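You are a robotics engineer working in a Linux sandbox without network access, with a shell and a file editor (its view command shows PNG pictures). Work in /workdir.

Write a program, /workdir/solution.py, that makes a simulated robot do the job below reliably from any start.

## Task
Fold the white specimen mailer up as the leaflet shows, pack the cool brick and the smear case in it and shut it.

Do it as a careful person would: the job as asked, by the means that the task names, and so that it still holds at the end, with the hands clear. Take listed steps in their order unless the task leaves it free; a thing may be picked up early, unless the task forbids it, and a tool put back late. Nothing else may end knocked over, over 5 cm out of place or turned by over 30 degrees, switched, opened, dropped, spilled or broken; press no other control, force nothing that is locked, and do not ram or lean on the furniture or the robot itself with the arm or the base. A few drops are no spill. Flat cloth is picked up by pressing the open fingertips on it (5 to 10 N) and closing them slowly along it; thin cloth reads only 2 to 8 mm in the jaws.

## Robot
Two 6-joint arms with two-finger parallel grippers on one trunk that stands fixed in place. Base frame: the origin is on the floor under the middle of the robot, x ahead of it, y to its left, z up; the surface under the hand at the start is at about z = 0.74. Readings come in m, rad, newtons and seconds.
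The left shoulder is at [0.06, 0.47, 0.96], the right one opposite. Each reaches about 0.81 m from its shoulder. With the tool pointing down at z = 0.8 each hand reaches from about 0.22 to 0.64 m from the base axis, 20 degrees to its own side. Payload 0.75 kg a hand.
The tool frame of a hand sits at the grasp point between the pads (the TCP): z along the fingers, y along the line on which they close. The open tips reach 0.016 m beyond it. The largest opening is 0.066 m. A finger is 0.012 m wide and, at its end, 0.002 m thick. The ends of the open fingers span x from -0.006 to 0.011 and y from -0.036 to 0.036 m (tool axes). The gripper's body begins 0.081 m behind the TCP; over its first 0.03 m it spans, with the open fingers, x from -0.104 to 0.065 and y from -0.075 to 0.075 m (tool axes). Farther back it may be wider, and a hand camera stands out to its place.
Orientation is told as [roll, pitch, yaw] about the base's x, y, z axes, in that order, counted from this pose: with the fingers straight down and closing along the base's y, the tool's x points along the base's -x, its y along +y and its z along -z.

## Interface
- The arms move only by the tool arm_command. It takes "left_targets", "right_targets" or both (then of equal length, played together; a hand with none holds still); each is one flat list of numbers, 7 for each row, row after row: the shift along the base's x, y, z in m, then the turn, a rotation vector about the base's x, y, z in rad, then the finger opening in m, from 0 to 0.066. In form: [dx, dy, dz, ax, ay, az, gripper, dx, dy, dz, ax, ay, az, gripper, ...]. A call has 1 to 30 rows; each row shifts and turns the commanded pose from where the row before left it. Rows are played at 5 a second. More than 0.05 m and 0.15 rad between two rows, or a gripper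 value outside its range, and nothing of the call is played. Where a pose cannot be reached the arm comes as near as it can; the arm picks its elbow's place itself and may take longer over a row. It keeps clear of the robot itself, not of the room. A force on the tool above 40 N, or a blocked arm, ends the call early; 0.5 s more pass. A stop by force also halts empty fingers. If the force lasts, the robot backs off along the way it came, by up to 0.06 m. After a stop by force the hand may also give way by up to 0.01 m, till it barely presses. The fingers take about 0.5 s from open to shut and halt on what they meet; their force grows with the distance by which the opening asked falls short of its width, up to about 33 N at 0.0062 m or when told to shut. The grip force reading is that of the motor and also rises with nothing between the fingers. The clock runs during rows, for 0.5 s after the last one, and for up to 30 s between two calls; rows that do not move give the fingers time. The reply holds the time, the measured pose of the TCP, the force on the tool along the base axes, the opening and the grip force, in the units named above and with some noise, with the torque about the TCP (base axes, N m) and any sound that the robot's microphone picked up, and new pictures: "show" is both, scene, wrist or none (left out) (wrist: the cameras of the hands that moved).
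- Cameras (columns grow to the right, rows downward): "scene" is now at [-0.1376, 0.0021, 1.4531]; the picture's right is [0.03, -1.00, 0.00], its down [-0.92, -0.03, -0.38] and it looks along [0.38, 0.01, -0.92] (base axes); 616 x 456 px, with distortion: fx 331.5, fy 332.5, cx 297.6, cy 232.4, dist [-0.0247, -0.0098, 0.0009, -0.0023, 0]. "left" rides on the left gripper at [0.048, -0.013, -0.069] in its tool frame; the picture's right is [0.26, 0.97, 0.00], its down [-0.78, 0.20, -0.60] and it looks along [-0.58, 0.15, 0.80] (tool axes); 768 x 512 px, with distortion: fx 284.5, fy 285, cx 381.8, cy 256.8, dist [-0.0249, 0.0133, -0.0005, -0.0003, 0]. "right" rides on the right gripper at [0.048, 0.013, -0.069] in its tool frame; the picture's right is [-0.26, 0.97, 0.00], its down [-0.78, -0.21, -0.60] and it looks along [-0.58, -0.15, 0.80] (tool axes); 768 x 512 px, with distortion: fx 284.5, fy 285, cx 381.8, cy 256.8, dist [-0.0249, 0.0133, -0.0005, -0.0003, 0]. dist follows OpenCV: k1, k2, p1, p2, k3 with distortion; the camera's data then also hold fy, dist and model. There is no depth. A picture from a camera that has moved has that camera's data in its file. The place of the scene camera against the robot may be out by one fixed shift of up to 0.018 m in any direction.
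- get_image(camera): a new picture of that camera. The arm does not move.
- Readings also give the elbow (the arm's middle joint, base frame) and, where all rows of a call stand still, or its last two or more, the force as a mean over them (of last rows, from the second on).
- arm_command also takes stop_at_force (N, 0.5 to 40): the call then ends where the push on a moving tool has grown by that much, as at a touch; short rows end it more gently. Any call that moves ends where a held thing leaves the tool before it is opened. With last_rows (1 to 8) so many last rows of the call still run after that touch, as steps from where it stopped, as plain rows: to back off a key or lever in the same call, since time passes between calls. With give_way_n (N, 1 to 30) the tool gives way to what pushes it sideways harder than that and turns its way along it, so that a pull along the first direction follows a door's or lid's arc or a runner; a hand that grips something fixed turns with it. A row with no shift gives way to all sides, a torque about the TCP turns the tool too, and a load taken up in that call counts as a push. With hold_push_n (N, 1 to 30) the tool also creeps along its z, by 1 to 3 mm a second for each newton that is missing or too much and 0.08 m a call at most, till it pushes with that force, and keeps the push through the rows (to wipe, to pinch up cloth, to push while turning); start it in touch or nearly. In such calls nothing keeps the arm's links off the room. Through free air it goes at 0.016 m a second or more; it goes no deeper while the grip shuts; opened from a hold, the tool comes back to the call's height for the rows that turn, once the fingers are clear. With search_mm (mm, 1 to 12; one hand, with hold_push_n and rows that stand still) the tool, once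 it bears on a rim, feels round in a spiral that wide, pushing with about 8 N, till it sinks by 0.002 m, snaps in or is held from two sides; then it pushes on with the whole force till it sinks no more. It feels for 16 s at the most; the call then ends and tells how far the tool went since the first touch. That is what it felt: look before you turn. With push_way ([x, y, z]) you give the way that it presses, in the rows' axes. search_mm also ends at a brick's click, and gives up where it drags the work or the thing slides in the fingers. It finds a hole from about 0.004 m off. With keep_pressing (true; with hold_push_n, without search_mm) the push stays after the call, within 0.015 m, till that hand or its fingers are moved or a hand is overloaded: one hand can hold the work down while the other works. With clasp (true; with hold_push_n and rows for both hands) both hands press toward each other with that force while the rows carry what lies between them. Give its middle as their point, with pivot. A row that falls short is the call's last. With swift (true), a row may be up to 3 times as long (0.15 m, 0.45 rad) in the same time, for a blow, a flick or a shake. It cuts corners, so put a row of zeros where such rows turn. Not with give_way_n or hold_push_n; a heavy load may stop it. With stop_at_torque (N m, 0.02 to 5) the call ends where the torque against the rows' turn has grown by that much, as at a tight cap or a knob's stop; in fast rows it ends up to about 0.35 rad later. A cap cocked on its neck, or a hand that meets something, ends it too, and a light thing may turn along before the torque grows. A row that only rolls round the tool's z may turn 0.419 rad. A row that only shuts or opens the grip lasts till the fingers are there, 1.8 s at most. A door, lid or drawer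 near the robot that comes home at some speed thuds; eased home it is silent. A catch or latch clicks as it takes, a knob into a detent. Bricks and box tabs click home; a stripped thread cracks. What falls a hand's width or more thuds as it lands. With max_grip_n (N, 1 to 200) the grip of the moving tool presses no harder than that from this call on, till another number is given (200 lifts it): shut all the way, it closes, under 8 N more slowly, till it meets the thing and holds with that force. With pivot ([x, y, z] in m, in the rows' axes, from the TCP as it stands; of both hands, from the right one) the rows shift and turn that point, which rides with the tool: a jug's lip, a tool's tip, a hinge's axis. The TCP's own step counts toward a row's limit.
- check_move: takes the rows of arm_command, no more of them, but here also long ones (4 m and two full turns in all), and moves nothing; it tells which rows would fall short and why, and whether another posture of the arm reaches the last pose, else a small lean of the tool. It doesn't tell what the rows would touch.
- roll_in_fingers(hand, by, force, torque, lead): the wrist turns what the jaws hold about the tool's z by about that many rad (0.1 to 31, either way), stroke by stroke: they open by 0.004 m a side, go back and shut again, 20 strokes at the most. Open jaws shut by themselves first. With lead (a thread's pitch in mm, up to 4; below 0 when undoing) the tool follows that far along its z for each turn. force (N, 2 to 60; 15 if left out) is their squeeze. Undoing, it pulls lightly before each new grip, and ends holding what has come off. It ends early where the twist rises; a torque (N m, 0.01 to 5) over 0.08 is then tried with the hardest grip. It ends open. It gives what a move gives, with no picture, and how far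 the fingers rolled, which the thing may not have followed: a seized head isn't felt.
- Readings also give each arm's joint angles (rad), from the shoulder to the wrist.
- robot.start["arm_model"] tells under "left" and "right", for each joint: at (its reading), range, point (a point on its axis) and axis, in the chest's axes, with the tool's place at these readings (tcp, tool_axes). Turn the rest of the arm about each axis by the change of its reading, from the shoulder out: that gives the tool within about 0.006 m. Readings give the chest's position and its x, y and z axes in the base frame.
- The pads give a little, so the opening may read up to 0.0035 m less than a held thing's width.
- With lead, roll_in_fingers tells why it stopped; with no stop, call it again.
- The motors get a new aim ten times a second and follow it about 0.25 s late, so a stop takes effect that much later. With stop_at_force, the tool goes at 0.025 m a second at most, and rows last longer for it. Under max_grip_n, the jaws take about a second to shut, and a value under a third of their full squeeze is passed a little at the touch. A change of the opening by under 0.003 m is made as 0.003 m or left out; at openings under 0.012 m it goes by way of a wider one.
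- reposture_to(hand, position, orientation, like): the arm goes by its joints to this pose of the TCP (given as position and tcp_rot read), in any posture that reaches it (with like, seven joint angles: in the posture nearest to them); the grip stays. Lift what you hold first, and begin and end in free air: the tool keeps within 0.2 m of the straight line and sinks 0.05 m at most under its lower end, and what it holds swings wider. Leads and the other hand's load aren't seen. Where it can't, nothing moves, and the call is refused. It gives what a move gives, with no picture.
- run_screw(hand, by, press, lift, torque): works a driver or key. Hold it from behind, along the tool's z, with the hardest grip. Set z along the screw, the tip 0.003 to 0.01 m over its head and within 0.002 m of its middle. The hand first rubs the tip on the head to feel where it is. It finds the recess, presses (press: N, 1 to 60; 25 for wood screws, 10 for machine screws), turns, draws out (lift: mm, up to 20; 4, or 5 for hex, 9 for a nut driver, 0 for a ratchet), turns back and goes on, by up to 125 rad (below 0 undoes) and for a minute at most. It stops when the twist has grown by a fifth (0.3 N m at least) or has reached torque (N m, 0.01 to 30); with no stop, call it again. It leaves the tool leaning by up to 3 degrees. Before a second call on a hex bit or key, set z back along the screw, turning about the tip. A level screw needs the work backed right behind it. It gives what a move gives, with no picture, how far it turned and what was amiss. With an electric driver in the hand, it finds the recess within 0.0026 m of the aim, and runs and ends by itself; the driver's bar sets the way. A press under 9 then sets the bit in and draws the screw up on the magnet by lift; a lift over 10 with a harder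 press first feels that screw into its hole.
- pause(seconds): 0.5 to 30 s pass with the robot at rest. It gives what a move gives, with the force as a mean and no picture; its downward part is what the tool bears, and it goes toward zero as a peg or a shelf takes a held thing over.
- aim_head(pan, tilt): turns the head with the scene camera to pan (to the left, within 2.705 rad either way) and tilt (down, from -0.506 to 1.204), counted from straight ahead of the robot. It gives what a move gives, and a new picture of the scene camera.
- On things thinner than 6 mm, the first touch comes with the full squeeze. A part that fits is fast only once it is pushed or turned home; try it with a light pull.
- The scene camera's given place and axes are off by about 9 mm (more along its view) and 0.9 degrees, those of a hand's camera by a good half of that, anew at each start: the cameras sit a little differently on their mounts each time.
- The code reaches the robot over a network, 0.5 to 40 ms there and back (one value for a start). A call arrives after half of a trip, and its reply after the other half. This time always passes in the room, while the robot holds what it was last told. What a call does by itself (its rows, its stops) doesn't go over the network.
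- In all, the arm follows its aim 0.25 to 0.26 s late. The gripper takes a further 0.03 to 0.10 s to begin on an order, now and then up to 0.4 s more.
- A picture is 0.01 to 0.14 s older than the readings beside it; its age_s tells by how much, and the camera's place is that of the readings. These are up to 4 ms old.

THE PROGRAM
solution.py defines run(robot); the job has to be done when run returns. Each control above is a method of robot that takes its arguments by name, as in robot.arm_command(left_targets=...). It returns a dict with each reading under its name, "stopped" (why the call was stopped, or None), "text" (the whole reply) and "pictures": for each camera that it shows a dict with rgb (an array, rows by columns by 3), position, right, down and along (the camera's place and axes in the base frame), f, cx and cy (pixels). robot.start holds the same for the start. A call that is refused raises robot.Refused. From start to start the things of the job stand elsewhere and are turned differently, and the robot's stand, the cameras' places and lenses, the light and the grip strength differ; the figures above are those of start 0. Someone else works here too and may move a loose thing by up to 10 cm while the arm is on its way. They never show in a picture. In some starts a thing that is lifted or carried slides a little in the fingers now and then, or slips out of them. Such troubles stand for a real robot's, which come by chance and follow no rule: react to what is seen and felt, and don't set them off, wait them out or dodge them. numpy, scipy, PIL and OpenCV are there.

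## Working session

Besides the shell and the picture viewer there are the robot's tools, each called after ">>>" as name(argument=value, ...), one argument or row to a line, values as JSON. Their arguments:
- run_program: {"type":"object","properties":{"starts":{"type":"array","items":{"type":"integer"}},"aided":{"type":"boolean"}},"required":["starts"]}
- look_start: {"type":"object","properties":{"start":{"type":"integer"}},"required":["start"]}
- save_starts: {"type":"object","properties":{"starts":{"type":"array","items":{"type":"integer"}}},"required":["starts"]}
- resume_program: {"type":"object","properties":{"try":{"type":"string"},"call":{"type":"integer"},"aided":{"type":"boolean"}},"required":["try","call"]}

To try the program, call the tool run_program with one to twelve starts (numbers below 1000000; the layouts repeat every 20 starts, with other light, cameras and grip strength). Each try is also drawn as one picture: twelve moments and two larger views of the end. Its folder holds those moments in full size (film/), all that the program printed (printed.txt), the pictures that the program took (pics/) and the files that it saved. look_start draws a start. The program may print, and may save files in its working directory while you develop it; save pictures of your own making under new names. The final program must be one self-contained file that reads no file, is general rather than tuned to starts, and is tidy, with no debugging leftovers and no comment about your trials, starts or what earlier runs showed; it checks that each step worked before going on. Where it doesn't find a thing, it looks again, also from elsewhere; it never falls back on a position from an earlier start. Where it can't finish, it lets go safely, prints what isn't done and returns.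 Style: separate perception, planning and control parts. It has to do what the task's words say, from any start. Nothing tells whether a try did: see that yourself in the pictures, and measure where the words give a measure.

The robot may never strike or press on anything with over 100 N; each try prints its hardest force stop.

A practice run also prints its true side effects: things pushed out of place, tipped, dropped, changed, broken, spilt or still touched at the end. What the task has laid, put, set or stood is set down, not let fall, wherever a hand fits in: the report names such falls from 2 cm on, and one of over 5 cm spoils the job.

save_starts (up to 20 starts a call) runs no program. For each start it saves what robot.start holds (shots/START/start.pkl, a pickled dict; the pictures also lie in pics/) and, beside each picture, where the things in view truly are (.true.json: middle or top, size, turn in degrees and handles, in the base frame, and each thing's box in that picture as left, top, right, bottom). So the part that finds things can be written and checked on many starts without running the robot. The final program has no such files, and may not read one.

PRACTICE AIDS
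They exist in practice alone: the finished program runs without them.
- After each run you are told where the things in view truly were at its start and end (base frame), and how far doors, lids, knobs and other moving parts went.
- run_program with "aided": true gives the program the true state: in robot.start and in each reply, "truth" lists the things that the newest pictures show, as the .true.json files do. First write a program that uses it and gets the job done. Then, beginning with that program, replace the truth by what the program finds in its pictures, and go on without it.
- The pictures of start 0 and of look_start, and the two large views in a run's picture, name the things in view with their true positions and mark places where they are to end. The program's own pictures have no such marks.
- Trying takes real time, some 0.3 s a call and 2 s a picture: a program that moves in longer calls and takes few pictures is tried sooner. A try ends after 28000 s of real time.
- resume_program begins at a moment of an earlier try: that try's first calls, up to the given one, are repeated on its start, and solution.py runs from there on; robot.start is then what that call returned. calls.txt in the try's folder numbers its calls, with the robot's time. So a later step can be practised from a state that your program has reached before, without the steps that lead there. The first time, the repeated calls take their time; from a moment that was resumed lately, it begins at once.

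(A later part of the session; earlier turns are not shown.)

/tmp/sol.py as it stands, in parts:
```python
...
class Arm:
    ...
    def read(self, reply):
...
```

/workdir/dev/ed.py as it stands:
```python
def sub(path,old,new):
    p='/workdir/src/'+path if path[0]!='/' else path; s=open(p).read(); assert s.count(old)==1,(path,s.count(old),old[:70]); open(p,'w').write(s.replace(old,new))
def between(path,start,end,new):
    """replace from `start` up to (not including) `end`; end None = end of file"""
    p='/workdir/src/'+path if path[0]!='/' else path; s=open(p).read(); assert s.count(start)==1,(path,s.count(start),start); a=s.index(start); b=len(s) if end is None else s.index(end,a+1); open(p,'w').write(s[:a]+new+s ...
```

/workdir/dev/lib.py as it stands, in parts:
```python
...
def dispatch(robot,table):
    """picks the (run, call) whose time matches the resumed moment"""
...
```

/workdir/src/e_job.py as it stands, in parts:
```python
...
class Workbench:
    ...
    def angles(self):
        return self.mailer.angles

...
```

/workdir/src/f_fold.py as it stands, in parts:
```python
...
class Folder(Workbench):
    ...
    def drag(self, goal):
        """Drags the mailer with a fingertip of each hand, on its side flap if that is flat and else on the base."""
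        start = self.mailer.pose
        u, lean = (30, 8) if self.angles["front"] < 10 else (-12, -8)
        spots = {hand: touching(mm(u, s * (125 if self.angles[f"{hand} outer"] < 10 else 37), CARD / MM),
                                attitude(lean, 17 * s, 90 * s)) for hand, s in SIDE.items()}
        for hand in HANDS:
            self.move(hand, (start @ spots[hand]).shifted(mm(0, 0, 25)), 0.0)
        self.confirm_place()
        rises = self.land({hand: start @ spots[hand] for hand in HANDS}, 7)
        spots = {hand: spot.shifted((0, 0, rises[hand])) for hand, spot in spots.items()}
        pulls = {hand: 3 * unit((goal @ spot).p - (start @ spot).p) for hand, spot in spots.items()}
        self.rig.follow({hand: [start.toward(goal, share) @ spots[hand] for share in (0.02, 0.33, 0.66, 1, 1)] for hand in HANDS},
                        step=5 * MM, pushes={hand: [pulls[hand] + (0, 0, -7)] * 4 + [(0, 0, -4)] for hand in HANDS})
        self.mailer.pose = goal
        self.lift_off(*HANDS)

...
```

View /tmp/a.png

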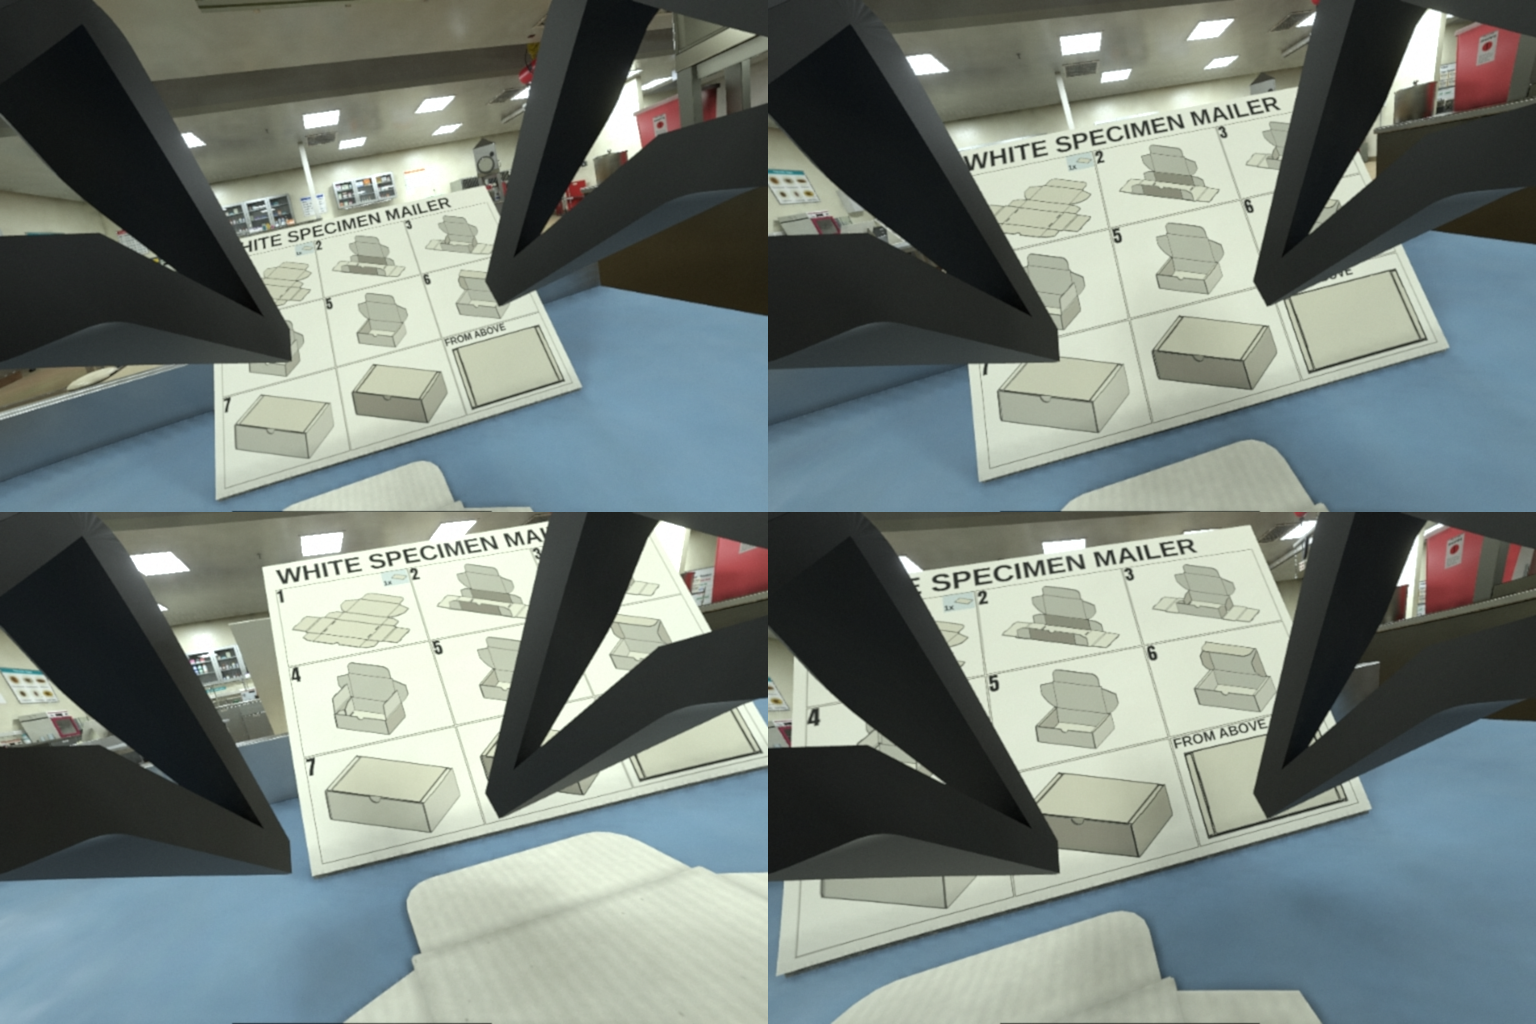

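```bash
cd /workdir && cat > solution.py <<'E'
exec(open('/workdir/dev/lib.py').read())
def run(robot):
    dispatch(robot,{})
E
for L in "((0.3375,0.004,0.04),(0.305,0.377,-2.0),(0.434,-0.285,2.06))" "((0.27,-0.028,0.28),(0.223,0.35,-1.43),(0.459,-0.21,-2.4))" "((0.325,-0.107,-0.05),(0.267,0.186,-1.76),(0.313,-0.568,2.44))" "((0.325,-0.107,-0.05),(0.58,0.2,1.5),(0.233,-0.435,-1.27))"; do LAYOUT=$L python3 dev/dry.py 2>&1 | grep -E "hand|platform|leaflet|table|margin|pitch|reach |dry|Error|line|UNF|DONE|nudge|AGAIN" | grep -v "latch\|land:\|lift_off:\|roll_flap"| head -20; done; cp -r src snaps/s073
```

```text
@34 crease back wall AGAIN:
  ! <lambda>:82 shut_lid:529 left platform -2
DONE
dry ok 379 calls 15.9 s
  ! set_aside:408 pick:264 left platform 3
  ! bring_to:40 drag:57 left platform -12 f+/LW=4 f-/LW=3
@50 crease back wall AGAIN:
  ! <lambda>:82 shut_lid:529 left platform -2
DONE
dry ok 396 calls 15.3 s
  ! reach_over:275 nudge:293 left platform 2
@39 crease back wall AGAIN:
  ! <lambda>:82 shut_lid:529 left platform -2
DONE
dry ok 386 calls 16.5 s
@39 crease back wall AGAIN:
  ! pack:422 pick:264 right platform 5
  ! pack:424 slide:122 right platform 6
  ! <lambda>:82 shut_lid:529 left platform -2
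DONE
dry ok 390 calls 16.8 s
```

```bash
cd /workdir && python3 - <<'E'
import sys; sys.path.insert(0,'dev')
from ed import *
sub('f_fold.py','''u, lean = (30, 8) if self.angles["front"] < 10 else (-12, -8)''','''u, lean = (42, 20) if self.angles["back"] < 15 else (30, 8) if self.angles["front"] < 10 else (-12, -8)''')
E
for L in "((0.27,-0.028,0.42),(0.223,0.35,-1.43),(0.459,-0.21,-2.4))" "((0.27,0.115,-0.56),(0.267,0.386,-1.76),(0.313,-0.568,2.44))" "((0.358,-0.165,-0.56),(0.267,0.386,-1.76),(0.313,-0.568,2.44))" "((0.358,0.115,0.42),(0.267,0.386,-1.76),(0.313,-0.568,2.44))"; do LAYOUT=$L python3 dev/dry.py 2>&1 | grep -E "hand|platform|leaflet|table|margin|pitch|reach |dry|Error|line|UNF|DONE|nudge|AGAIN" | grep -v "latch\|hold:\|lift_off:\|roll_flap\|shut"| head -20; done
```

```text
  ! set_aside:408 pick:264 left platform 3
  ! bring_to:40 drag:52 left platform 4
  ! drag:54 land:172 left platform 4
  ! drag:54 land:174 left platform -1
  ! bring_to:40 drag:57 left platform -1 f+/LW=1 f-/LW=0
@50 crease back wall AGAIN:
DONE
dry ok 396 calls 17.6 s
  ! bring_to:40 drag:52 right platform -16
  ! drag:54 land:172 right platform -32
  ! drag:54 land:174 right platform -33
  ! bring_to:40 drag:57 right platform -31
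@23 crease back wall AGAIN:
  ! nudge:292 land:174 left platform 2
  ! reach_over:275 nudge:293 left platform 2
DONE
dry ok 375 calls 15.1 s
@0 crease back wall:Setback while trying to crease the back wall: the left hand cannot reach [ 0.47 -0.08  0.78]
@2 crease back wall AGAIN:Setback while trying to crease the back wall: the left hand cannot reach [ 0.47 -0.08  0.78]
@2 crease back wall AGAIN:Setback while trying to crease the back wall: the left hand cannot reach [ 0.47 -0.08  0.78]
@2 crease back wall AGAIN:Setback while trying to crease the back wall: the left hand cannot reach [ 0.47 -0.08  0.78]
@2 crease back wall AGAIN:Setback while trying to crease the back wall: the left hand cannot reach [ 0.47 -0.08  0.78]
@2 crease back wall AGAIN:Setback while trying to crease the back wall: the left hand cannot reach [ 0.47 -0.08  0.78]
@2 crease back wall AGAIN:Setback while trying to crease the back wall: the left hand cannot reach [ 0.47 -0.08  0.78]
@2 crease back wall AGAIN:Setback while trying to crease the back wall: the left hand cannot reach [ 0.47 -0.08  0.78]
@2 crease back wall AGAIN:Setback while trying to crease the back wall: the left hand cannot reach [ 0.47 -0.08  0.78]
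@2 crease back wall AGAIN:Setback while trying to crease the back wall: the left hand cannot reach [ 0.47 -0.08  0.78]
UNFINISHED crease the back wall
dry ok 4 calls 0.3 s
@0 crease back wall:Setback while trying to crease the back wall: the right hand cannot reach [0.46 0.01 0.78]
@3 crease back wall AGAIN:Setback while trying to crease the back wall: the right hand cannot reach [0.46 0.01 0.78]
@5 crease back wall AGAIN:Setback while trying to crease the back wall: the right hand cannot reach [0.46 0.01 0.78]
@7 crease back wall AGAIN:Setback while trying to crease the back wall: the right hand cannot reach [0.46 0.01 0.78]
@9 crease back wall AGAIN:Setback while trying to crease the back wall: the right hand cannot reach [0.46 0.01 0.78]
@11 crease back wall AGAIN:Setback while trying to crease the back wall: the right hand cannot reach [0.46 0.01 0.78]
@13 crease back wall AGAIN:Setback while trying to crease the back wall: the right hand cannot reach [0.46 0.01 0.78]
@15 crease back wall AGAIN:Setback while trying to crease the back wall: the right hand cannot reach [0.46 0.01 0.78]
@17 crease back wall AGAIN:Setback while trying to crease the back wall: the right hand cannot reach [0.46 0.01 0.78]
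@19 crease back wall AGAIN:Setback while trying to crease the back wall: the right hand cannot reach [0.46 0.01 0.78]
UNFINISHED crease the back wall
dry ok 23 calls 1.3 s
```

>>> run_program(
  starts=[8,10,0,7,15,4],
  aided=true,
)

```text
start 8: the program ran to its end; ended at 107 s after 64 calls; force stops 0; side effects: none; picture: runs/082_start8/film.png
truly, at the start (base frame, m): white specimen mailer middle [0.27, -0.028, 0.741], turned -74.0 degrees; cool brick middle [0.23, 0.35, 0.748], turned -82.0 degrees; white specimen mailer inside top [0.274, -0.026, 0.743], turned -74.0 degrees; smear case middle [0.459, -0.21, 0.748], turned -139.0 degrees; white specimen mailer left lid wing middle [0.403, 0.124, 0.741], turned to 0.0 degrees (shut 90.0, open 0.0); white specimen mailer right outer wall middle [0.305, -0.15, 0.741], turned to -0.0 degrees (shut 90.0, open 0.0); white specimen mailer right back ear middle [0.384, -0.119, 0.741], turned to 0.0 degrees (shut 90.0, open 0.0); white specimen mailer left back ear middle [0.317, 0.111, 0.741], turned to 0.0 degrees (shut 90.0, open 0.0); white specimen mailer right wall top middle [0.314, -0.181, 0.741], turned to 0.0 degrees (shut 90.0, open 0.0); white specimen mailer right inner wall middle [0.323, -0.212, 0.741], turned to 0.0 degrees (shut 90.0, open 0.0); white specimen mailer back wall middle [0.352, -0.004, 0.741], turned to -0.0 degrees (shut 90.0, open 0.0); white specimen mailer right front ear middle [0.222, -0.166, 0.741], turned to -0.0 degrees (shut 90.0, open 0.0); white specimen mailer right lid wing middle [0.463, -0.085, 0.741], turned to 0.0 degrees (shut 90.0, open 0.0); white specimen mailer left wall top middle [0.225, 0.126, 0.741], turned to 0.0 degrees (shut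 90.0, open 0.0); white specimen mailer lid middle [0.433, 0.019, 0.741], turned to -0.0 degrees (shut 90.0, open 0.0); white specimen mailer left inner wall middle [0.217, 0.157, 0.741], turned to 0.0 degrees (shut 90.0, open 0.0)
truly, at the end (base frame, m): white specimen mailer middle [0.27, -0.028, 0.741], turned -74.0 degrees; cool brick middle [0.211, 0.256, 0.748], turned -81.0 degrees; white specimen mailer inside top [0.274, -0.026, 0.743], turned -74.0 degrees; smear case middle [0.459, -0.21, 0.748], turned -139.0 degrees; white specimen mailer right inner wall middle [0.323, -0.212, 0.741], turned to 0.0 degrees (shut 90.0, open 0.0); white specimen mailer right wall top middle [0.314, -0.181, 0.741], turned to 0.0 degrees (shut 90.0, open 0.0); white specimen mailer right front ear middle [0.222, -0.166, 0.741], turned to -0.0 degrees (shut 90.0, open 0.0); white specimen mailer right outer wall middle [0.305, -0.15, 0.741], turned to -0.0 degrees (shut 90.0, open 0.0); white specimen mailer left inner wall middle [0.217, 0.157, 0.741], turned to 0.0 degrees (shut 90.0, open 0.0); white specimen mailer left wall top middle [0.225, 0.126, 0.741], turned to 0.0 degrees (shut 90.0, open 0.0); white specimen mailer left back ear middle [0.317, 0.111, 0.741], turned to 0.0 degrees (shut 90.0, open 0.0); white specimen mailer left lid wing middle [0.403, 0.124, 0.741], turned to 0.0 degrees (shut 90.0, open 0.0); white specimen mailer right back ear middle [0.384, -0.119, 0.741], turned to 0.0 degrees (shut 90.0, open 0.0); white specimen mailer left outer wall middle [0.234, 0.095, 0.741], turned to -0.0 degrees (shut 90.0, open 0.0); white specimen mailer right lid wing middle [0.463, -0.085, 0.741], turned to 0.0 degrees (shut 90.0, open 0.0); white specimen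 mailer front wall middle [0.188, -0.051, 0.741], turned to 0.0 degrees (shut 90.0, open 0.0)
truly, parts that move: white specimen mailer left lid wing turns from 90 (shut) to 0 (open) degrees: 0 at the start, 0 to 0 on the way, 0 at the end; white specimen mailer right outer wall turns from 90 (shut) to 0 (open) degrees: -0 at the start, -0 to -0 on the way, -0 at the end; white specimen mailer right back ear turns from 90 (shut) to 0 (open) degrees: 0 at the start, 0 to 0 on the way, 0 at the end; white specimen mailer left back ear turns from 90 (shut) to 0 (open) degrees: 0 at the start, 0 to 0 on the way, 0 at the end; white specimen mailer right wall top turns from 90 (shut) to 0 (open) degrees: 0 at the start, 0 to 0 on the way, 0 at the end; white specimen mailer right inner wall turns from 90 (shut) to 0 (open) degrees: 0 at the start, 0 to 0 on the way, 0 at the end; white specimen mailer back wall turns from 90 (shut) to 0 (open) degrees: -0 at the start, -0 to -0 on the way, -0 at the end; white specimen mailer right front ear turns from 90 (shut) to 0 (open) degrees: -0 at the start, -0 to -0 on the way, -0 at the end

@0 find mailer: 14 strains max 9.6
@50 find cool brick:
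@51 find smear case:
@52 set cool brick aside: z -3.6, #63 135mm 6°;Setback while trying to set the cool brick aside: the left hand cannot get at the cool brick

@63 set cool brick aside AGAIN:Setback while trying to set the cool brick aside: the left hand cannot get at the cool brick

@63 set cool brick aside AGAIN:Setback while trying to set the cool brick aside: the left hand cannot get at the cool brick

@63 set cool brick aside AGAIN:Setback while trying to set the cool brick aside: the left hand cannot get at the cool brick

@63 set cool brick aside AGAIN:Setback while trying to set the cool brick aside: the left hand cannot get at the cool brick

@63 set cool brick aside AGAIN:Setback while trying to set the cool brick aside: the left hand cannot get at the cool brick

@63 set cool brick aside AGAIN:Setback while trying to set the cool brick aside: the left hand cannot get at the cool brick

@63 set cool brick aside AGAIN:Setback while trying to set the cool brick aside: the left hand cannot get at the cool brick

UNFINISHED set the cool brick aside

start 10: the program ran to its end; ended at 1261 s after 506 calls; force stops 0; side effects: none; picture: runs/082_start10/film.png
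truly, at the start (base frame, m): white specimen mailer middle [0.331, -0.074, 0.741], turned -68.0 degrees; cool brick middle [0.456, 0.178, 0.748], turned -4.0 degrees; white specimen mailer inside top [0.334, -0.073, 0.743], turned -68.0 degrees; smear case middle [0.233, -0.435, 0.748], turned -73.0 degrees; white specimen mailer left back ear middle [0.364, 0.068, 0.741], turned to 0.0 degrees (shut 90.0, open 0.0); white specimen mailer left outer wall middle [0.283, 0.044, 0.741], turned to -0.0 degrees (shut 90.0, open 0.0); white specimen mailer left wall top middle [0.271, 0.074, 0.741], turned to 0.0 degrees (shut 90.0, open 0.0); white specimen mailer left inner wall middle [0.259, 0.104, 0.741], turned to 0.0 degrees (shut 90.0, open 0.0); white specimen mailer left lid wing middle [0.448, 0.09, 0.741], turned to 0.0 degrees (shut 90.0, open 0.0); white specimen mailer back wall middle [0.41, -0.042, 0.741], turned to -0.0 degrees (shut 90.0, open 0.0); white specimen mailer left front ear middle [0.208, 0.005, 0.741], turned to -0.0 degrees (shut 90.0, open 0.0); white specimen mailer lid middle [0.488, -0.011, 0.741], turned to -0.0 degrees (shut 90.0, open 0.0); white specimen mailer right front ear middle [0.298, -0.217, 0.741], turned to -0.0 degrees (shut 90.0, open 0.0); white specimen mailer right wall top middle [0.391, -0.222, 0.741], turned to 0.0 degrees (shut 90.0, open 0.0); white specimen mailer right outer wall middle [0.378, -0.192, 0.741], turned to -0.0 degrees (shut 90.0, open 0.0); white specimen mailer right inner wall middle [0.402, -0.252, 0.741], turned to 0.0 degrees (shut 90.0, open 0.0)
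truly, at the end (base frame, m): white specimen mailer middle [0.485, 0.006, 0.742], turned -66.0 degrees; cool brick middle [0.364, 0.44, 0.748], turned -60.0 degrees; white specimen mailer inside top [0.489, 0.008, 0.743], turned -66.0 degrees; smear case middle [0.233, -0.435, 0.748], turned -73.0 degrees; white specimen mailer left inner wall middle [0.406, 0.18, 0.742], turned to 0.0 degrees (shut 90.0, open 0.0); white specimen mailer left wall top middle [0.419, 0.151, 0.741], turned to 0.1 degrees (shut 90.0, open 0.0); white specimen mailer left lid wing middle [0.539, 0.149, 0.838], turned to -0.1 degrees (shut 90.0, open 0.0); white specimen mailer right front ear middle [0.463, -0.136, 0.758], turned to 0.0 degrees (shut 90.0, open 0.0); white specimen mailer left back ear middle [0.501, 0.143, 0.767], turned to -20.0 degrees (shut 90.0, open 0.0); white specimen mailer left outer wall middle [0.433, 0.122, 0.742], turned to -0.1 degrees (shut 90.0, open 0.0); white specimen mailer left front ear middle [0.364, 0.083, 0.758], turned to -0.1 degrees (shut 90.0, open 0.0); white specimen mailer right inner wall middle [0.565, -0.169, 0.742], turned to 0.2 degrees (shut 90.0, open 0.0); white specimen mailer right wall top middle [0.551, -0.14, 0.742], turned to 0.2 degrees (shut 90.0, open 0.0)
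truly, parts that move: white specimen mailer left back ear turns from 90 (shut) to 0 (open) degrees: 0 at the start, -47.4 to 0 on the way, -20 at the end; white specimen mailer left outer wall turns from 90 (shut) to 0 (open) degrees: -0 at the start, -6.2 to 2 on the way, -0.1 at the end; white specimen mailer left wall top turns from 90 (shut) to 0 (open) degrees: 0 at the start, -0.2 to 1.9 on the way, 0.1 at the end; white specimen mailer left inner wall turns from 90 (shut) to 0 (open) degrees: 0 at the start, 0 to 3 on the way, 0 at the end; white specimen mailer left lid wing turns from 90 (shut) to 0 (open) degrees: 0 at the start, -0.1 to 0 on the way, -0.1 at the end; white specimen mailer back wall turns from 90 (shut) to 0 (open) degrees: -0 at the start, -0 to 85.8 on the way, 77.4 at the end; white specimen mailer left front ear turns from 90 (shut) to 0 (open) degrees: -0 at the start, -0.1 to 0.1 on the way, -0.1 at the end; white specimen mailer lid turns from 90 (shut) to 0 (open) degrees: -0 at the start, -63.3 to 10.7 on the way, -32.1 at the end

@0 find mailer: 15 strains max 2.3
@50 find cool brick:
@51 find smear case:
@58 set cool brick aside: #60 1mm 0°; z 1.9, #72 0mm 0°;
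@72 crease back wall: z 0.7 -0.0, #84 310 6 -10°; z 1.0 -0.2, #96 306 19 -15°; z 1.0, z 1.1, #116 305 18 -15° back=0 lid=0;
@116 crease back wall AGAIN: z 0.8, z 1.3, #136 304 20 -16° back=4 lid=0;
@136 crease back wall AGAIN: z 0.4, z 1.3, #156 303 20 -16° back=16 lid=-0;
@156 crease back wall AGAIN: z 0.9, #177 302 19 -16° back=36 lid=3;
@177 crease front wall: z 1.3 -0.2, #191 404 1 -1°; z 0.4, #213 399 0 -2° front=35 back=36 lid=2;
@213 fold back wall up: z 1.4, #241 391 2 -5° front=34 back=82 lid=-28;
@241 fold back wall up AGAIN: z 0.7 -0.4, #253 406 1 -2° c0.84; z 1.5, #279 399 3 -3° front=33 back=83 lid=-27;
@279 fold front wall up: z 1.5, #299 471 2 19° front=37 back=80 lid=-28 LFE=-0 LBE=-22 RFE=-1 RBE=-21; #304 472 2 19° front=37 back=81 lid=-30 LFE=-0 LBE=-22 RFE=-2 RBE=-21;
@304 fold front wall up AGAIN: z 1.4 0.3, #317 414 0 5°; z 1.0 0.1, #329 408 0 1°; z 1.4, #349 483 7 22° front=37 back=78 lid=-30 LFE=-0 LBE=-22 RFE=-1 RBE=-22; #354 484 7 22° front=37 back=79 lid=-31 LFE=-0 LBE=-22 RFE=-1 RBE=-21;
@354 fold front wall up AGAIN: z 1.2 0.4, #367 416 -1 5°; z 0.7 -0.1, #379 408 1 1°; z 1.6, #399 478 7 21° front=37 back=77 lid=-31 LFE=-0 LBE=-22 RFE=-0 RBE=-22; #404 479 7 21° front=37 back=78 lid=-31 LFE=-0 LBE=-21 RFE=-2 RBE=-21;
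@404 fold front wall up AGAIN: z 1.3 0.3, #417 416 0 5°; z 0.9 -0.1, #429 408 3 1°; z 1.4, #449 482 10 23° front=37 back=76 lid=-31 LFE=-0 LBE=-22 RFE=-0 RBE=-22; #454 483 11 24° front=37 back=77 lid=-31 LFE=-0 LBE=-22 RFE=-1 RBE=-21;
@454 fold front wall up AGAIN: z 1.3 0.3, #467 415 1 6°; z 1.0 0.0, #479 408 -1 1°; z 1.5, #499 487 7 25° front=37 back=75 lid=-31 LFE=-0 LBE=-21 RFE=-0 RBE=-21; #504 488 7 25° front=37 back=76 lid=-32 LFE=-0 LBE=-21 RFE=-1 RBE=-20;
UNFINISHED fold the front wall up

start 0: the program ran to its end; ended at 1515 s after 608 calls; force stops 0; side effects: none; picture: runs/082_start0/film.png
truly, at the start (base frame, m): white specimen mailer middle [0.3, -0.053, 0.741], turned -112.0 degrees; cool brick middle [0.323, 0.256, 0.748], turned 3.0 degrees; white specimen mailer inside top [0.304, -0.055, 0.743], turned -112.0 degrees; smear case middle [0.27, -0.364, 0.748], turned 124.0 degrees; white specimen mailer left outer wall middle [0.347, 0.065, 0.741], turned to -0.0 degrees (shut 90.0, open 0.0); white specimen mailer left wall top middle [0.359, 0.095, 0.741], turned to 0.0 degrees (shut 90.0, open 0.0); white specimen mailer left inner wall middle [0.371, 0.125, 0.741], turned to 0.0 degrees (shut 90.0, open 0.0); white specimen mailer left front ear middle [0.266, 0.089, 0.741], turned to -0.0 degrees (shut 90.0, open 0.0); white specimen mailer left back ear middle [0.423, 0.027, 0.741], turned to 0.0 degrees (shut 90.0, open 0.0); white specimen mailer right lid wing middle [0.419, -0.217, 0.741], turned to 0.0 degrees (shut 90.0, open 0.0); white specimen mailer front wall middle [0.221, -0.022, 0.741], turned to 0.0 degrees (shut 90.0, open 0.0); white specimen mailer back wall middle [0.38, -0.085, 0.741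], turned to -0.0 degrees (shut 90.0, open 0.0); white specimen mailer left lid wing middle [0.499, -0.016, 0.741], turned to 0.0 degrees (shut 90.0, open 0.0); white specimen mailer right back ear middle [0.334, -0.196, 0.741], turned to 0.0 degrees (shut 90.0, open 0.0); white specimen mailer lid middle [0.458, -0.116, 0.741], turned to -0.0 degrees (shut 90.0, open 0.0); white specimen mailer tuck flap middle [0.532, -0.146, 0.741], turned to -0.0 degrees (shut 90.0, open 0.0)
truly, at the end (base frame, m): white specimen mailer middle [0.387, -0.008, 0.741], turned -90.0 degrees; white specimen mailer inside top [0.391, -0.008, 0.743], turned -90.0 degrees; white specimen mailer right wall top middle [0.387, -0.103, 0.799], turned to 92.8 degrees (shut 90.0, open 0.0); white specimen mailer left wall top middle [0.387, 0.088, 0.799], turned to 92.7 degrees (shut 90.0, open 0.0); white specimen mailer left front ear middle [0.355, 0.087, 0.77], turned to 89.5 degrees (shut 90.0, open 0.0); white specimen mailer right outer wall middle [0.387, -0.106, 0.771], turned to 89.5 degrees (shut 90.0, open 0.0); white specimen mailer left outer wall middle [0.387, 0.091, 0.771], turned to 89.5 degrees (shut 90.0, open 0.0); white specimen mailer right inner wall middle [0.387, -0.099, 0.771], turned to 86.5 degrees (shut 90.0, open 0.0); white specimen mailer right lid wing middle [0.387, -0.094, 0.776], turned to 92.4 degrees (shut 90.0, open 0.0); white specimen mailer left inner wall middle [0.387, 0.084, 0.771], turned to 86.6 degrees (shut 90.0, open 0.0); white specimen mailer left lid wing middle [0.388, 0.079, 0.776], turned to 92.2 degrees (shut 90.0, open 0.0)
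truly, parts that move: white specimen mailer left outer wall turns from 90 (shut) to 0 (open) degrees: -0 at the start, -3.6 to 90.5 on the way, 89.5 at the end; white specimen mailer left wall top turns from 90 (shut) to 0 (open) degrees: 0 at the start, -0.3 to 98.4 on the way, 92.7 at the end; white specimen mailer left inner wall turns from 90 (shut) to 0 (open) degrees: 0 at the start, 0 to 109.2 on the way, 86.6 at the end; white specimen mailer left front ear turns from 90 (shut) to 0 (open) degrees: -0 at the start, -28.2 to 150.4 on the way, 89.5 at the end; white specimen mailer left back ear turns from 90 (shut) to 0 (open) degrees: 0 at the start, -66.6 to 152.5 on the way, 89.5 at the end; white specimen mailer right lid wing turns from 90 (shut) to 0 (open) degrees: 0 at the start, -5.3 to 157.4 on the way, 92.4 at the end; white specimen mailer front wall turns from 90 (shut) to 0 (open) degrees: 0 at the start, 0 to 148.6 on the way, 89.2 at the end; white specimen mailer back wall turns from 90 (shut) to 0 (open) degrees: -0 at the start, -0 to 91.3 on the way, 91.2 at the end

@0 find mailer: 14 strains max 0.9
@50 find cool brick:
@51 find smear case:
@52 set cool brick aside: #54 3mm 0°; z -0.6, #64 2mm 2°;
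@64 crease back wall: z -0.5 -0.4, #77 309 18 -16°; z -0.1, z 0.3, #96 308 20 -16° back=4 lid=-1;
@96 crease back wall AGAIN: z -0.1, z 0.4, #115 308 19 -17° back=18 lid=0;
@115 crease back wall AGAIN: z -0.0, #136 310 19 -16° back=37 lid=2;
@136 crease front wall: z -0.5 -0.2, #148 404 2 -1°; z -0.1, #170 404 4 -2° front=34 back=37 lid=3;
@170 fold back wall up: z -0.6, #195 397 4 -4° front=34 back=81 lid=-27;
@195 fold back wall up AGAIN: z -0.6 -0.3, #207 406 1 -1°; z -0.8, #234 401 -1 -2° front=34 back=88 lid=-30 c0.83;
@234 fold front wall up: z -0.4, #253 405 -1 -1° front=87 back=88 lid=-31 LFE=-12 LBE=-32 RFE=-12 RBE=-32;
@253 fold left ears in: z 0.0, #275 406 0 -1° front=81 back=80 lid=-31 LFE=88 LBE=90;
@275 fold right ears in: z -0.4, #297 405 0 -1° front=78 back=82 lid=-31 RFE=90 RBE=91;
@297 stand walls upright: z -0.3, #317 405 0 -1° front=88 back=89 lid=-29;
@317 lift right flap: z -0.4, z 0.3, #335 403 0 -0° RO=-2 RI=11 c0.84;
@335 raise right wall: z -0.1, #353 403 0 0° RO=48 RI=13 c0.81;
@353 latch right wall: z -0.3, <369 click, click> #376 406 5 1° front=87 back=87 lid=-32 RO=90 RI=97;
@376 latch right wall AGAIN: z -2.7, #386 406 5 1° front=88 back=88 lid=-32 RO=90 RI=96;
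@386 lift left flap: z 0.0, z 0.2, #404 399 3 -2° LO=-1 LI=7;
@404 raise left wall: z 0.2, #422 393 1 -4° LO=50 LI=12;
@422 latch left wall: z 0.2, <438 click, click> #445 396 -10 -4° front=88 back=89 lid=-34 LO=89 LI=97;
@445 latch left wall AGAIN: z -2.7, #455 396 -10 -4° front=89 back=90 lid=-34 LO=89 LI=94;
@455 pack cool brick: #457 2mm 0°; #463 396 -10 -4°; z 0.8, #471 1mm 2°; #475 396 -9 -4° front=89 back=90 lid=-34;
@475 pack smear case: #477 3mm 2°; #483 396 -9 -4°; z -0.3, #491 4mm 2°; #495 396 -9 -4° front=89 back=90 lid=-34;
@495 fold tuck flap: #507 392 -1 -0°; #529 394 -5 0° lid=-31 tuck=64;
@529 fold right wing in: #556 393 -5 1° lid=-32 RW=91;
@556 fold left wing in: #583 394 -3 1° lid=-33 LW=91;
@583 shut lid: z -1.0, <595 lslip> #606 393 -3 1° front=88 back=92 lid=92 tuck=85;
DONE

start 7: the program ran to its end; ended at 1592 s after 651 calls; force stops 0; side effects: none; picture: runs/082_start7/film.png
truly, at the start (base frame, m): white specimen mailer middle [0.318, -0.129, 0.741], turned -88.0 degrees; cool brick middle [0.271, 0.16, 0.748], turned 122.0 degrees; white specimen mailer inside top [0.322, -0.129, 0.743], turned -88.0 degrees; smear case middle [0.465, -0.397, 0.748], turned 137.0 degrees; white specimen mailer left outer wall middle [0.314, -0.002, 0.741], turned to -0.0 degrees (shut 90.0, open 0.0); white specimen mailer left wall top middle [0.313, 0.03, 0.741], turned to 0.0 degrees (shut 90.0, open 0.0); white specimen mailer left front ear middle [0.23, -0.012, 0.741], turned to -0.0 degrees (shut 90.0, open 0.0); white specimen mailer left inner wall middle [0.312, 0.062, 0.741], turned to 0.0 degrees (shut 90.0, open 0.0); white specimen mailer left back ear middle [0.398, -0.007, 0.741], turned to 0.0 degrees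 (shut 90.0, open 0.0); white specimen mailer front wall middle [0.232, -0.132, 0.741], turned to 0.0 degrees (shut 90.0, open 0.0); white specimen mailer back wall middle [0.403, -0.127, 0.741], turned to -0.0 degrees (shut 90.0, open 0.0); white specimen mailer left lid wing middle [0.485, -0.016, 0.741], turned to 0.0 degrees (shut 90.0, open 0.0); white specimen mailer right inner wall middle [0.323, -0.321, 0.741], turned to 0.0 degrees (shut 90.0, open 0.0); white specimen mailer right wall top middle [0.322, -0.289, 0.741], turned to 0.0 degrees (shut 90.0, open 0.0); white specimen mailer right outer wall middle [0.321, -0.257, 0.741], turned to -0.0 degrees (shut 90.0, open 0.0); white specimen mailer lid middle [0.487, -0.124, 0.741], turned to -0.0 degrees (shut 90.0, open 0.0)
truly, at the end (base frame, m): white specimen mailer middle [0.394, 0.0, 0.741], turned -89.0 degrees; white specimen mailer left wall top middle [0.393, 0.096, 0.799], turned to 90.5 degrees (shut 90.0, open 0.0); white specimen mailer right wall top middle [0.395, -0.095, 0.8], turned to 88.9 degrees (shut 90.0, open 0.0); white specimen mailer left front ear middle [0.361, 0.095, 0.77], turned to 89.5 degrees (shut 90.0, open 0.0); white specimen mailer left outer wall middle [0.393, 0.099, 0.771], turned to 89.5 degrees (shut 90.0, open 0.0); white specimen mailer left inner wall middle [0.393, 0.092, 0.771], turned to 88.8 degrees (shut 90.0, open 0.0); white specimen mailer left lid wing middle [0.393, 0.086, 0.776], turned to 92.3 degrees (shut 90.0, open 0.0); white specimen mailer right outer wall middle [0.395, -0.098, 0.771], turned to 89.5 degrees (shut 90.0, open 0.0); white specimen mailer right inner wall middle [0.395, -0.091, 0.771], turned to 90.4 degrees (shut 90.0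, open 0.0); white specimen mailer right lid wing middle [0.395, -0.085, 0.776], turned to 93.4 degrees (shut 90.0, open 0.0)
truly, parts that move: white specimen mailer left outer wall turns from 90 (shut) to 0 (open) degrees: -0 at the start, -4.8 to 90.5 on the way, 89.5 at the end; white specimen mailer left wall top turns from 90 (shut) to 0 (open) degrees: 0 at the start, -0.3 to 98.2 on the way, 90.5 at the end; white specimen mailer left front ear turns from 90 (shut) to 0 (open) degrees: -0 at the start, -24.8 to 152.1 on the way, 89.5 at the end; white specimen mailer left inner wall turns from 90 (shut) to 0 (open) degrees: 0 at the start, 0 to 107.6 on the way, 88.8 at the end; white specimen mailer left back ear turns from 90 (shut) to 0 (open) degrees: 0 at the start, -45.8 to 153.8 on the way, 89.5 at the end; white specimen mailer front wall turns from 90 (shut) to 0 (open) degrees: 0 at the start, 0 to 147.5 on the way, 89.1 at the end; white specimen mailer back wall turns from 90 (shut) to 0 (open) degrees: -0 at the start, -0 to 91.3 on the way, 91.3 at the end; white specimen mailer left lid wing turns from 90 (shut) to 0 (open) degrees: 0 at the start, 0 to 156.5 on the way, 92.3 at the end

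@0 find mailer: 14 strains max 5.7
@50 find cool brick:
@51 find smear case:
@52 set cool brick aside: z 0.6, #59 2mm 0°; z -2.2, #70 2mm 0°;
@70 crease back wall: z 0.4 -0.0, #84 315 3 -10°; z 0.4 -0.6, #96 306 17 -15°; z 0.3, z 1.1, #116 307 16 -15° back=5 lid=-1;
@116 crease back wall AGAIN: z 0.2, z 1.6, #136 306 17 -15° back=18 lid=0;
@136 crease back wall AGAIN: z 0.1, #157 306 15 -16° back=36 lid=2;
@157 crease front wall: z 0.5 -0.7, #170 406 2 -1°; z 0.2, #192 405 3 -2° front=34 back=36 lid=2;
@192 fold back wall up: z 0.3, #217 395 2 -5° front=34 back=79 lid=-26;
@217 fold back wall up AGAIN: z 0.4 -0.5, #229 404 1 -0°; z 0.6, #256 396 -1 -3° front=34 back=84 lid=-26;
@256 fold front wall up: z 0.6, #275 400 -3 -3° front=85 back=85 lid=-28 LFE=-8 LBE=-21 RFE=-9 RBE=-20;
@275 fold left ears in: z -0.0, #298 400 -2 -3° front=79 back=78 lid=-29 LFE=86(true 91) LBE=90;
@298 fold right ears in: z 0.6, #320 401 -4 -3° front=79 back=75 lid=-29 RFE=88 RBE=88;
@320 stand walls upright: z 0.5, #340 401 -4 -3° front=86 back=86 lid=-27;
@340 lift right flap: z 0.6, z 0.8, #358 400 -4 -2° RO=-2 RI=14 c0.84;
@358 raise right wall: z 0.8, #376 403 -6 -2° RO=48 RI=16 c0.81;
@376 latch right wall: z 0.8, <386 rslip> <387 rslip> <394 click, click> #401 408 0 -3° front=87 back=87 lid=-27 RO=90 RI=99;
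@401 latch right wall AGAIN: z -2.5, #411 409 0 -3° front=88 back=88 lid=-28 RO=90 RI=100;
@411 lift left flap: z -0.2, z 1.5, #430 402 -3 -5° LO=4 LI=3;
@430 raise left wall: z -0.3, #448 393 -5 -7° LO=50 LI=11;
@448 latch left wall: #460 406 3 0°; z 0.1, <476 click, click> #483 404 1 0° front=89 back=89 lid=-32 LO=89 LI=92;
@483 latch left wall AGAIN: z -2.0, #493 405 1 0° front=89 back=90 lid=-32 LO=89 LI=92;
@493 pack cool brick: #495 3mm 0°; #501 405 0 0°; z 0.1, #509 5mm 0°; #513 405 1 0° front=89 back=90 lid=-33;
@513 pack smear case: #515 6mm 5°; #521 405 1 0°; z 5.0, #530 2mm 0°; #534 405 1 0° front=89 back=90 lid=-33;
@534 fold tuck flap: #546 390 2 0°; #568 392 2 1° lid=-29 tuck=63;
@568 fold right wing in: <585 rslip> #596 392 0 1° lid=-31 RW=93;
@596 fold left wing in: #623 393 4 1° lid=-32 LW=91 c0.85;
@623 shut lid: z -1.6, #649 393 4 1° front=88 back=92 lid=91 tuck=86;
DONE

start 15: the program ran to its end; ended at 199 s after 120 calls; force stops 0; side effects: none; picture: runs/082_start15/film.png
truly, at the start (base frame, m): white specimen mailer middle [0.341, -0.029, 0.741], turned -115.0 degrees; cool brick middle [0.514, 0.294, 0.748], turned -173.0 degrees; white specimen mailer inside top [0.344, -0.031, 0.743], turned -115.0 degrees; smear case middle [0.393, -0.319, 0.748], turned 136.0 degrees; white specimen mailer left front ear middle [0.316, 0.115, 0.741], turned to -0.0 degrees (shut 90.0, open 0.0); white specimen mailer left outer wall middle [0.395, 0.086, 0.741], turned to -0.0 degrees (shut 90.0, open 0.0); white specimen mailer left wall top middle [0.409, 0.115, 0.741], turned to 0.0 degrees (shut 90.0, open 0.0); white specimen mailer left inner wall middle [0.423, 0.144, 0.741], turned to 0.0 degrees (shut 90.0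, open 0.0); white specimen mailer front wall middle [0.264, 0.007, 0.741], turned to 0.0 degrees (shut 90.0, open 0.0); white specimen mailer left back ear middle [0.468, 0.043, 0.741], turned to 0.0 degrees (shut 90.0, open 0.0); white specimen mailer back wall middle [0.418, -0.066, 0.741], turned to -0.0 degrees (shut 90.0, open 0.0); white specimen mailer right back ear middle [0.365, -0.174, 0.741], turned to 0.0 degrees (shut 90.0, open 0.0); white specimen mailer right lid wing middle [0.448, -0.2, 0.741], turned to 0.0 degrees (shut 90.0, open 0.0); white specimen mailer right wall top middle [0.272, -0.174, 0.741], turned to 0.0 degrees (shut 90.0, open 0.0); white specimen mailer right outer wall middle [0.286, -0.145, 0.741], turned to -0.0 degrees (shut 90.0, open 0.0); white specimen mailer right inner wall middle [0.258, -0.202, 0.741], turned to 0.0 degrees (shut 90.0, open 0.0)
truly, at the end (base frame, m): white specimen mailer middle [0.341, -0.029, 0.741], turned -115.0 degrees; cool brick middle [0.364, 0.444, 0.748], turned -121.0 degrees; white specimen mailer inside top [0.344, -0.031, 0.743], turned -115.0 degrees; smear case middle [0.358, -0.44, 0.748], turned 89.0 degrees; white specimen mailer right inner wall middle [0.258, -0.202, 0.741], turned to 0.0 degrees (shut 90.0, open 0.0); white specimen mailer right wall top middle [0.272, -0.174, 0.741], turned to 0.0 degrees (shut 90.0, open 0.0); white specimen mailer right back ear middle [0.365, -0.174, 0.741], turned to 0.0 degrees (shut 90.0, open 0.0); white specimen mailer right lid wing middle [0.448, -0.2, 0.741], turned to 0.0 degrees (shut 90.0, open 0.0); white specimen mailer right outer wall middle [0.286, -0.145, 0.741], turned to -0.0 degrees (shut 90.0, open 0.0); white specimen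 mailer left inner wall middle [0.423, 0.144, 0.741], turned to 0.0 degrees (shut 90.0, open 0.0); white specimen mailer left front ear middle [0.316, 0.115, 0.741], turned to -0.0 degrees (shut 90.0, open 0.0); white specimen mailer left wall top middle [0.409, 0.115, 0.741], turned to 0.0 degrees (shut 90.0, open 0.0); white specimen mailer right front ear middle [0.213, -0.101, 0.741], turned to -0.0 degrees (shut 90.0, open 0.0); white specimen mailer left outer wall middle [0.395, 0.086, 0.741], turned to -0.0 degrees (shut 90.0, open 0.0); white specimen mailer back wall middle [0.418, -0.066, 0.741], turned to -0.0 degrees (shut 90.0, open 0.0); white specimen mailer lid middle [0.494, -0.102, 0.741], turned to -0.0 degrees (shut 90.0, open 0.0)
truly, parts that move: white specimen mailer left front ear turns from 90 (shut) to 0 (open) degrees: -0 at the start, -0 to -0 on the way, -0 at the end; white specimen mailer left outer wall turns from 90 (shut) to 0 (open) degrees: -0 at the start, -0 to -0 on the way, -0 at the end; white specimen mailer left wall top turns from 90 (shut) to 0 (open) degrees: 0 at the start, 0 to 0 on the way, 0 at the end; white specimen mailer left inner wall turns from 90 (shut) to 0 (open) degrees: 0 at the start, 0 to 0 on the way, 0 at the end; white specimen mailer front wall turns from 90 (shut) to 0 (open) degrees: 0 at the start, 0 to 0 on the way, 0 at the end; white specimen mailer left back ear turns from 90 (shut) to 0 (open) degrees: 0 at the start, 0 to 0 on the way, 0 at the end; white specimen mailer back wall turns from 90 (shut) to 0 (open) degrees: -0 at the start, -0 to -0 on the way, -0 at the end; white specimen mailer right back ear turns from 90 (shut) to 0 (open) degrees: 0 at the start, 0 to 0 on the way, 0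 at the end

@0 find mailer: 15 strains max 3.8
@50 find cool brick:
@51 find smear case:
@52 set cool brick aside: #54 3mm 0°; z -0.8, #64 5mm 0°;
@64 set smear case aside: #66 2mm 2°;Setback while trying to set the smear case aside: the smear case is not in the jaws

@70 set smear case aside AGAIN: #75 1mm 2°; z -1.8, #86 3mm 0°;
@86 crease back wall:Setback while trying to crease the back wall: the left hand cannot reach [0.44 0.07 0.78]
 #91 340 -29 -25° back=0 lid=-0;
@91 crease back wall AGAIN:Setback while trying to crease the back wall: the left hand cannot reach [0.44 0.07 0.78]
 #94 340 -29 -25° back=0 lid=-0;
@94 crease back wall AGAIN:Setback while trying to crease the back wall: the left hand cannot reach [0.44 0.07 0.78]
 #97 340 -29 -25° back=0 lid=-0;
@97 crease back wall AGAIN:Setback while trying to crease the back wall: the left hand cannot reach [0.44 0.07 0.78]
 #100 340 -29 -25° back=0 lid=-0;
@100 crease back wall AGAIN:Setback while trying to crease the back wall: the left hand cannot reach [0.44 0.07 0.78]
 #103 340 -29 -25° back=0 lid=-0;
@103 crease back wall AGAIN:Setback while trying to crease the back wall: the left hand cannot reach [0.44 0.07 0.78]
 #106 340 -29 -25° back=0 lid=-0;
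@106 crease back wall AGAIN:Setback while trying to crease the back wall: the left hand cannot reach [0.44 0.07 0.78]
 #109 340 -29 -25° back=0 lid=-0;
@109 crease back wall AGAIN:Setback while trying to crease the back wall: the left hand cannot reach [0.44 0.07 0.78]
 #112 340 -29 -25° back=0 lid=-0;
@112 crease back wall AGAIN:Setback while trying to crease the back wall: the left hand cannot reach [0.44 0.07 0.78]
 #115 340 -29 -25° back=0 lid=-0;
@115 crease back wall AGAIN:Setback while trying to crease the back wall: the left hand cannot reach [0.44 0.07 0.78]
 #118 340 -29 -25° back=0 lid=-0;
UNFINISHED crease the back wall

start 4: the program ran to its end; ended at 1607 s after 628 calls; force stops 0; side effects: post box right roll is still touched; picture: runs/082_start4/film.png
truly, at the start (base frame, m): white specimen mailer middle [0.327, 0.024, 0.741], turned -105.0 degrees; cool brick middle [0.434, 0.419, 0.748], turned -84.0 degrees; white specimen mailer inside top [0.33, 0.023, 0.743], turned -105.0 degrees; smear case middle [0.369, -0.388, 0.748], turned 101.0 degrees; white specimen mailer right wall top middle [0.284, -0.13, 0.741], turned to 0.0 degrees (shut 90.0, open 0.0); white specimen mailer right inner wall middle [0.275, -0.16, 0.741], turned to 0.0 degrees (shut 90.0, open 0.0); white specimen mailer right outer wall middle [0.293, -0.099, 0.741], turned to -0.0 degrees (shut 90.0, open 0.0); white specimen mailer left outer wall middle [0.361, 0.147, 0.741], turned to -0.0 degrees (shut 90.0, open 0.0); white specimen mailer right back ear middle [0.376, -0.114, 0.741], turned to 0.0 degrees (shut 90.0, open 0.0); white specimen mailer left front ear middle [0.277, 0.162, 0.741], turned to -0.0 degrees (shut 90.0, open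 0.0); white specimen mailer left wall top middle [0.369, 0.178, 0.741], turned to 0.0 degrees (shut 90.0, open 0.0); white specimen mailer left inner wall middle [0.378, 0.209, 0.741], turned to 0.0 degrees (shut 90.0, open 0.0); white specimen mailer left back ear middle [0.44, 0.117, 0.741], turned to 0.0 degrees (shut 90.0, open 0.0); white specimen mailer right front ear middle [0.213, -0.069, 0.741], turned to -0.0 degrees (shut 90.0, open 0.0); white specimen mailer front wall middle [0.244, 0.047, 0.741], turned to 0.0 degrees (shut 90.0, open 0.0); white specimen mailer right lid wing middle [0.462, -0.126, 0.741], turned to 0.0 degrees (shut 90.0, open 0.0)
truly, at the end (base frame, m): white specimen mailer middle [0.306, -0.465, 0.876], turned -88.0 degrees; white specimen mailer inside top [0.31, -0.463, 0.876], turned -88.0 degrees; white specimen mailer right wall top middle [0.306, -0.436, 0.984], turned to 81.5 degrees (shut 90.0, open 0.0); white specimen mailer right lid wing middle [0.307, -0.456, 0.968], turned to 93.2 degrees (shut 90.0, open 0.0); white specimen mailer right inner wall middle [0.306, -0.462, 0.972], turned to 97.7 degrees (shut 90.0, open 0.0); white specimen mailer right outer wall middle [0.306, -0.465, 0.979], turned to 89.6 degrees (shut 90.0, open 0.0); white specimen mailer right front ear middle [0.275, -0.465, 0.975], turned to 89.5 degrees (shut 90.0, open 0.0); white specimen mailer lid middle [0.306, -0.411, 0.892], turned to 91.1 degrees (shut 90.0, open 0.0); white specimen mailer tuck flap middle [0.252, -0.438, 0.884], turned to 88.5 degrees (shut 90.0, open 0.0); white specimen mailer front wall middle [0.249, -0.438, 0.884], turned to 89.4 degrees (shut 90.0, open 0.0); white specimen mailer back wall middle [0.362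, -0.437, 0.884], turned to 91.0 degrees (shut 90.0, open 0.0); white specimen mailer left lid wing middle [0.305, -0.406, 0.802], turned to 88.0 degrees (shut 90.0, open 0.0); white specimen mailer left wall top middle [0.305, -0.382, 0.801], turned to 91.4 degrees (shut 90.0, open 0.0); white specimen mailer left inner wall middle [0.305, -0.41, 0.796], turned to 88.8 degrees (shut 90.0, open 0.0); white specimen mailer left front ear middle [0.273, -0.411, 0.793], turned to 89.5 degrees (shut 90.0, open 0.0); white specimen mailer left outer wall middle [0.305, -0.409, 0.79], turned to 89.6 degrees (shut 90.0, open 0.0)
truly, parts that move: white specimen mailer right wall top turns from 90 (shut) to 0 (open) degrees: 0 at the start, 0 to 87.7 on the way, 81.5 at the end; white specimen mailer right inner wall turns from 90 (shut) to 0 (open) degrees: 0 at the start, 0 to 111.4 on the way, 97.7 at the end; white specimen mailer right outer wall turns from 90 (shut) to 0 (open) degrees: -0 at the start, -0 to 90.9 on the way, 89.6 at the end; white specimen mailer left outer wall turns from 90 (shut) to 0 (open) degrees: -0 at the start, -3.8 to 90.5 on the way, 89.6 at the end; white specimen mailer right back ear turns from 90 (shut) to 0 (open) degrees: 0 at the start, -36.5 to 149.4 on the way, 89.5 at the end; white specimen mailer left front ear turns from 90 (shut) to 0 (open) degrees: -0 at the start, -25.2 to 153.5 on the way, 89.5 at the end; white specimen mailer left wall top turns from 90 (shut) to 0 (open) degrees: 0 at the start, -0.3 to 98.1 on the way, 91.4 at the end; white specimen mailer left inner wall turns from 90 (shut) to 0 (open) degrees: 0 at the start, 0 to 108.8 on the way, 88.8 at the end

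@0 find mailer: 15 strains max 1.2
@50 find cool brick:
@51 find smear case:
@52 crease back wall: z -0.8 -0.3, #64 308 20 -15°; z -0.4, z 0.3, #83 307 21 -15° back=-0 lid=0;
@83 crease back wall AGAIN: z -0.5, z 0.5, #102 306 21 -16° back=3 lid=1 c0.85;
@102 crease back wall AGAIN: z -0.3, z 0.4, #121 306 20 -16° back=17 lid=-0 c0.83;
@121 crease back wall AGAIN: z -0.3, #142 306 22 -15° back=37 lid=2 c0.83;
@142 crease front wall: z -0.4 0.1, #154 402 4 -3°; z -0.7, #176 399 5 -5° front=34 back=36 lid=3;
@176 fold back wall up: z -0.4 -0.1, #188 404 3 -0°; z -0.3, #215 397 2 -2° front=34 back=83 lid=-28;
@215 fold front wall up: z -0.4, #234 402 2 -1° front=87 back=83 lid=-28 LFE=-11 LBE=-16 RFE=-11 RBE=-16;
@234 fold left ears in: z -0.0, #256 402 2 -1° front=80 back=73 lid=-29 LFE=90 LBE=86;
@256 fold right ears in: z -0.1, #278 401 1 -1° front=79 back=75 lid=-29 RFE=89 RBE=88;
@278 stand walls upright: z 0.1, #298 402 2 -1° front=88 back=84 lid=-28;
@298 stand walls upright AGAIN: z -0.2, #314 402 0 -2° front=88 back=84 lid=-27;
@314 lift right flap: z -0.1, z 0.3, #332 403 0 -1° RO=-1 RI=12;
@332 raise right wall: z -0.2, #350 402 -1 -0° RO=49 RI=13 c0.83;
@350 latch right wall: z -0.2, <360 rslip> <367 click, click> #374 407 2 0° front=87 back=88 lid=-29 RO=90 RI=98;
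@374 latch right wall AGAIN: z -1.6, #384 407 2 0° front=88 back=88 lid=-29 RO=90 RI=101;
@384 lift left flap: z 0.3, z 0.8, #402 399 -2 -3° LO=6 LI=2;
@402 raise left wall: z 0.4, #420 392 -4 -6° LO=50 LI=11;
@420 latch left wall: #432 403 6 -0°; z 0.4, <448 click, click> #455 404 0 0° front=89 back=90 lid=-31 LO=89 LI=101;
@455 latch left wall AGAIN: z -2.8, #465 404 0 -0° front=89 back=90 lid=-31 LO=89 LI=91;
@465 pack cool brick: #467 1mm 6°; #473 404 0 -0°; z 0.0, #482 4mm 0°; #486 405 0 -0° front=89 back=90 lid=-33;
@486 pack smear case: #488 3mm 3°; #494 405 0 -0°; z 5.2, #503 4mm 0°; #507 405 0 -0° front=89 back=90 lid=-33;
@507 fold tuck flap: #519 392 -4 -1°; #541 393 -7 -0° lid=-31 tuck=64;
@541 fold right wing in: #568 392 -9 -1° lid=-33 RW=93;
@568 fold left wing in: <585 lslip> #596 394 -3 0° lid=-34 LW=93;
@596 shut lid: z -0.8,
UNFINISHED keep the mailer in view
```

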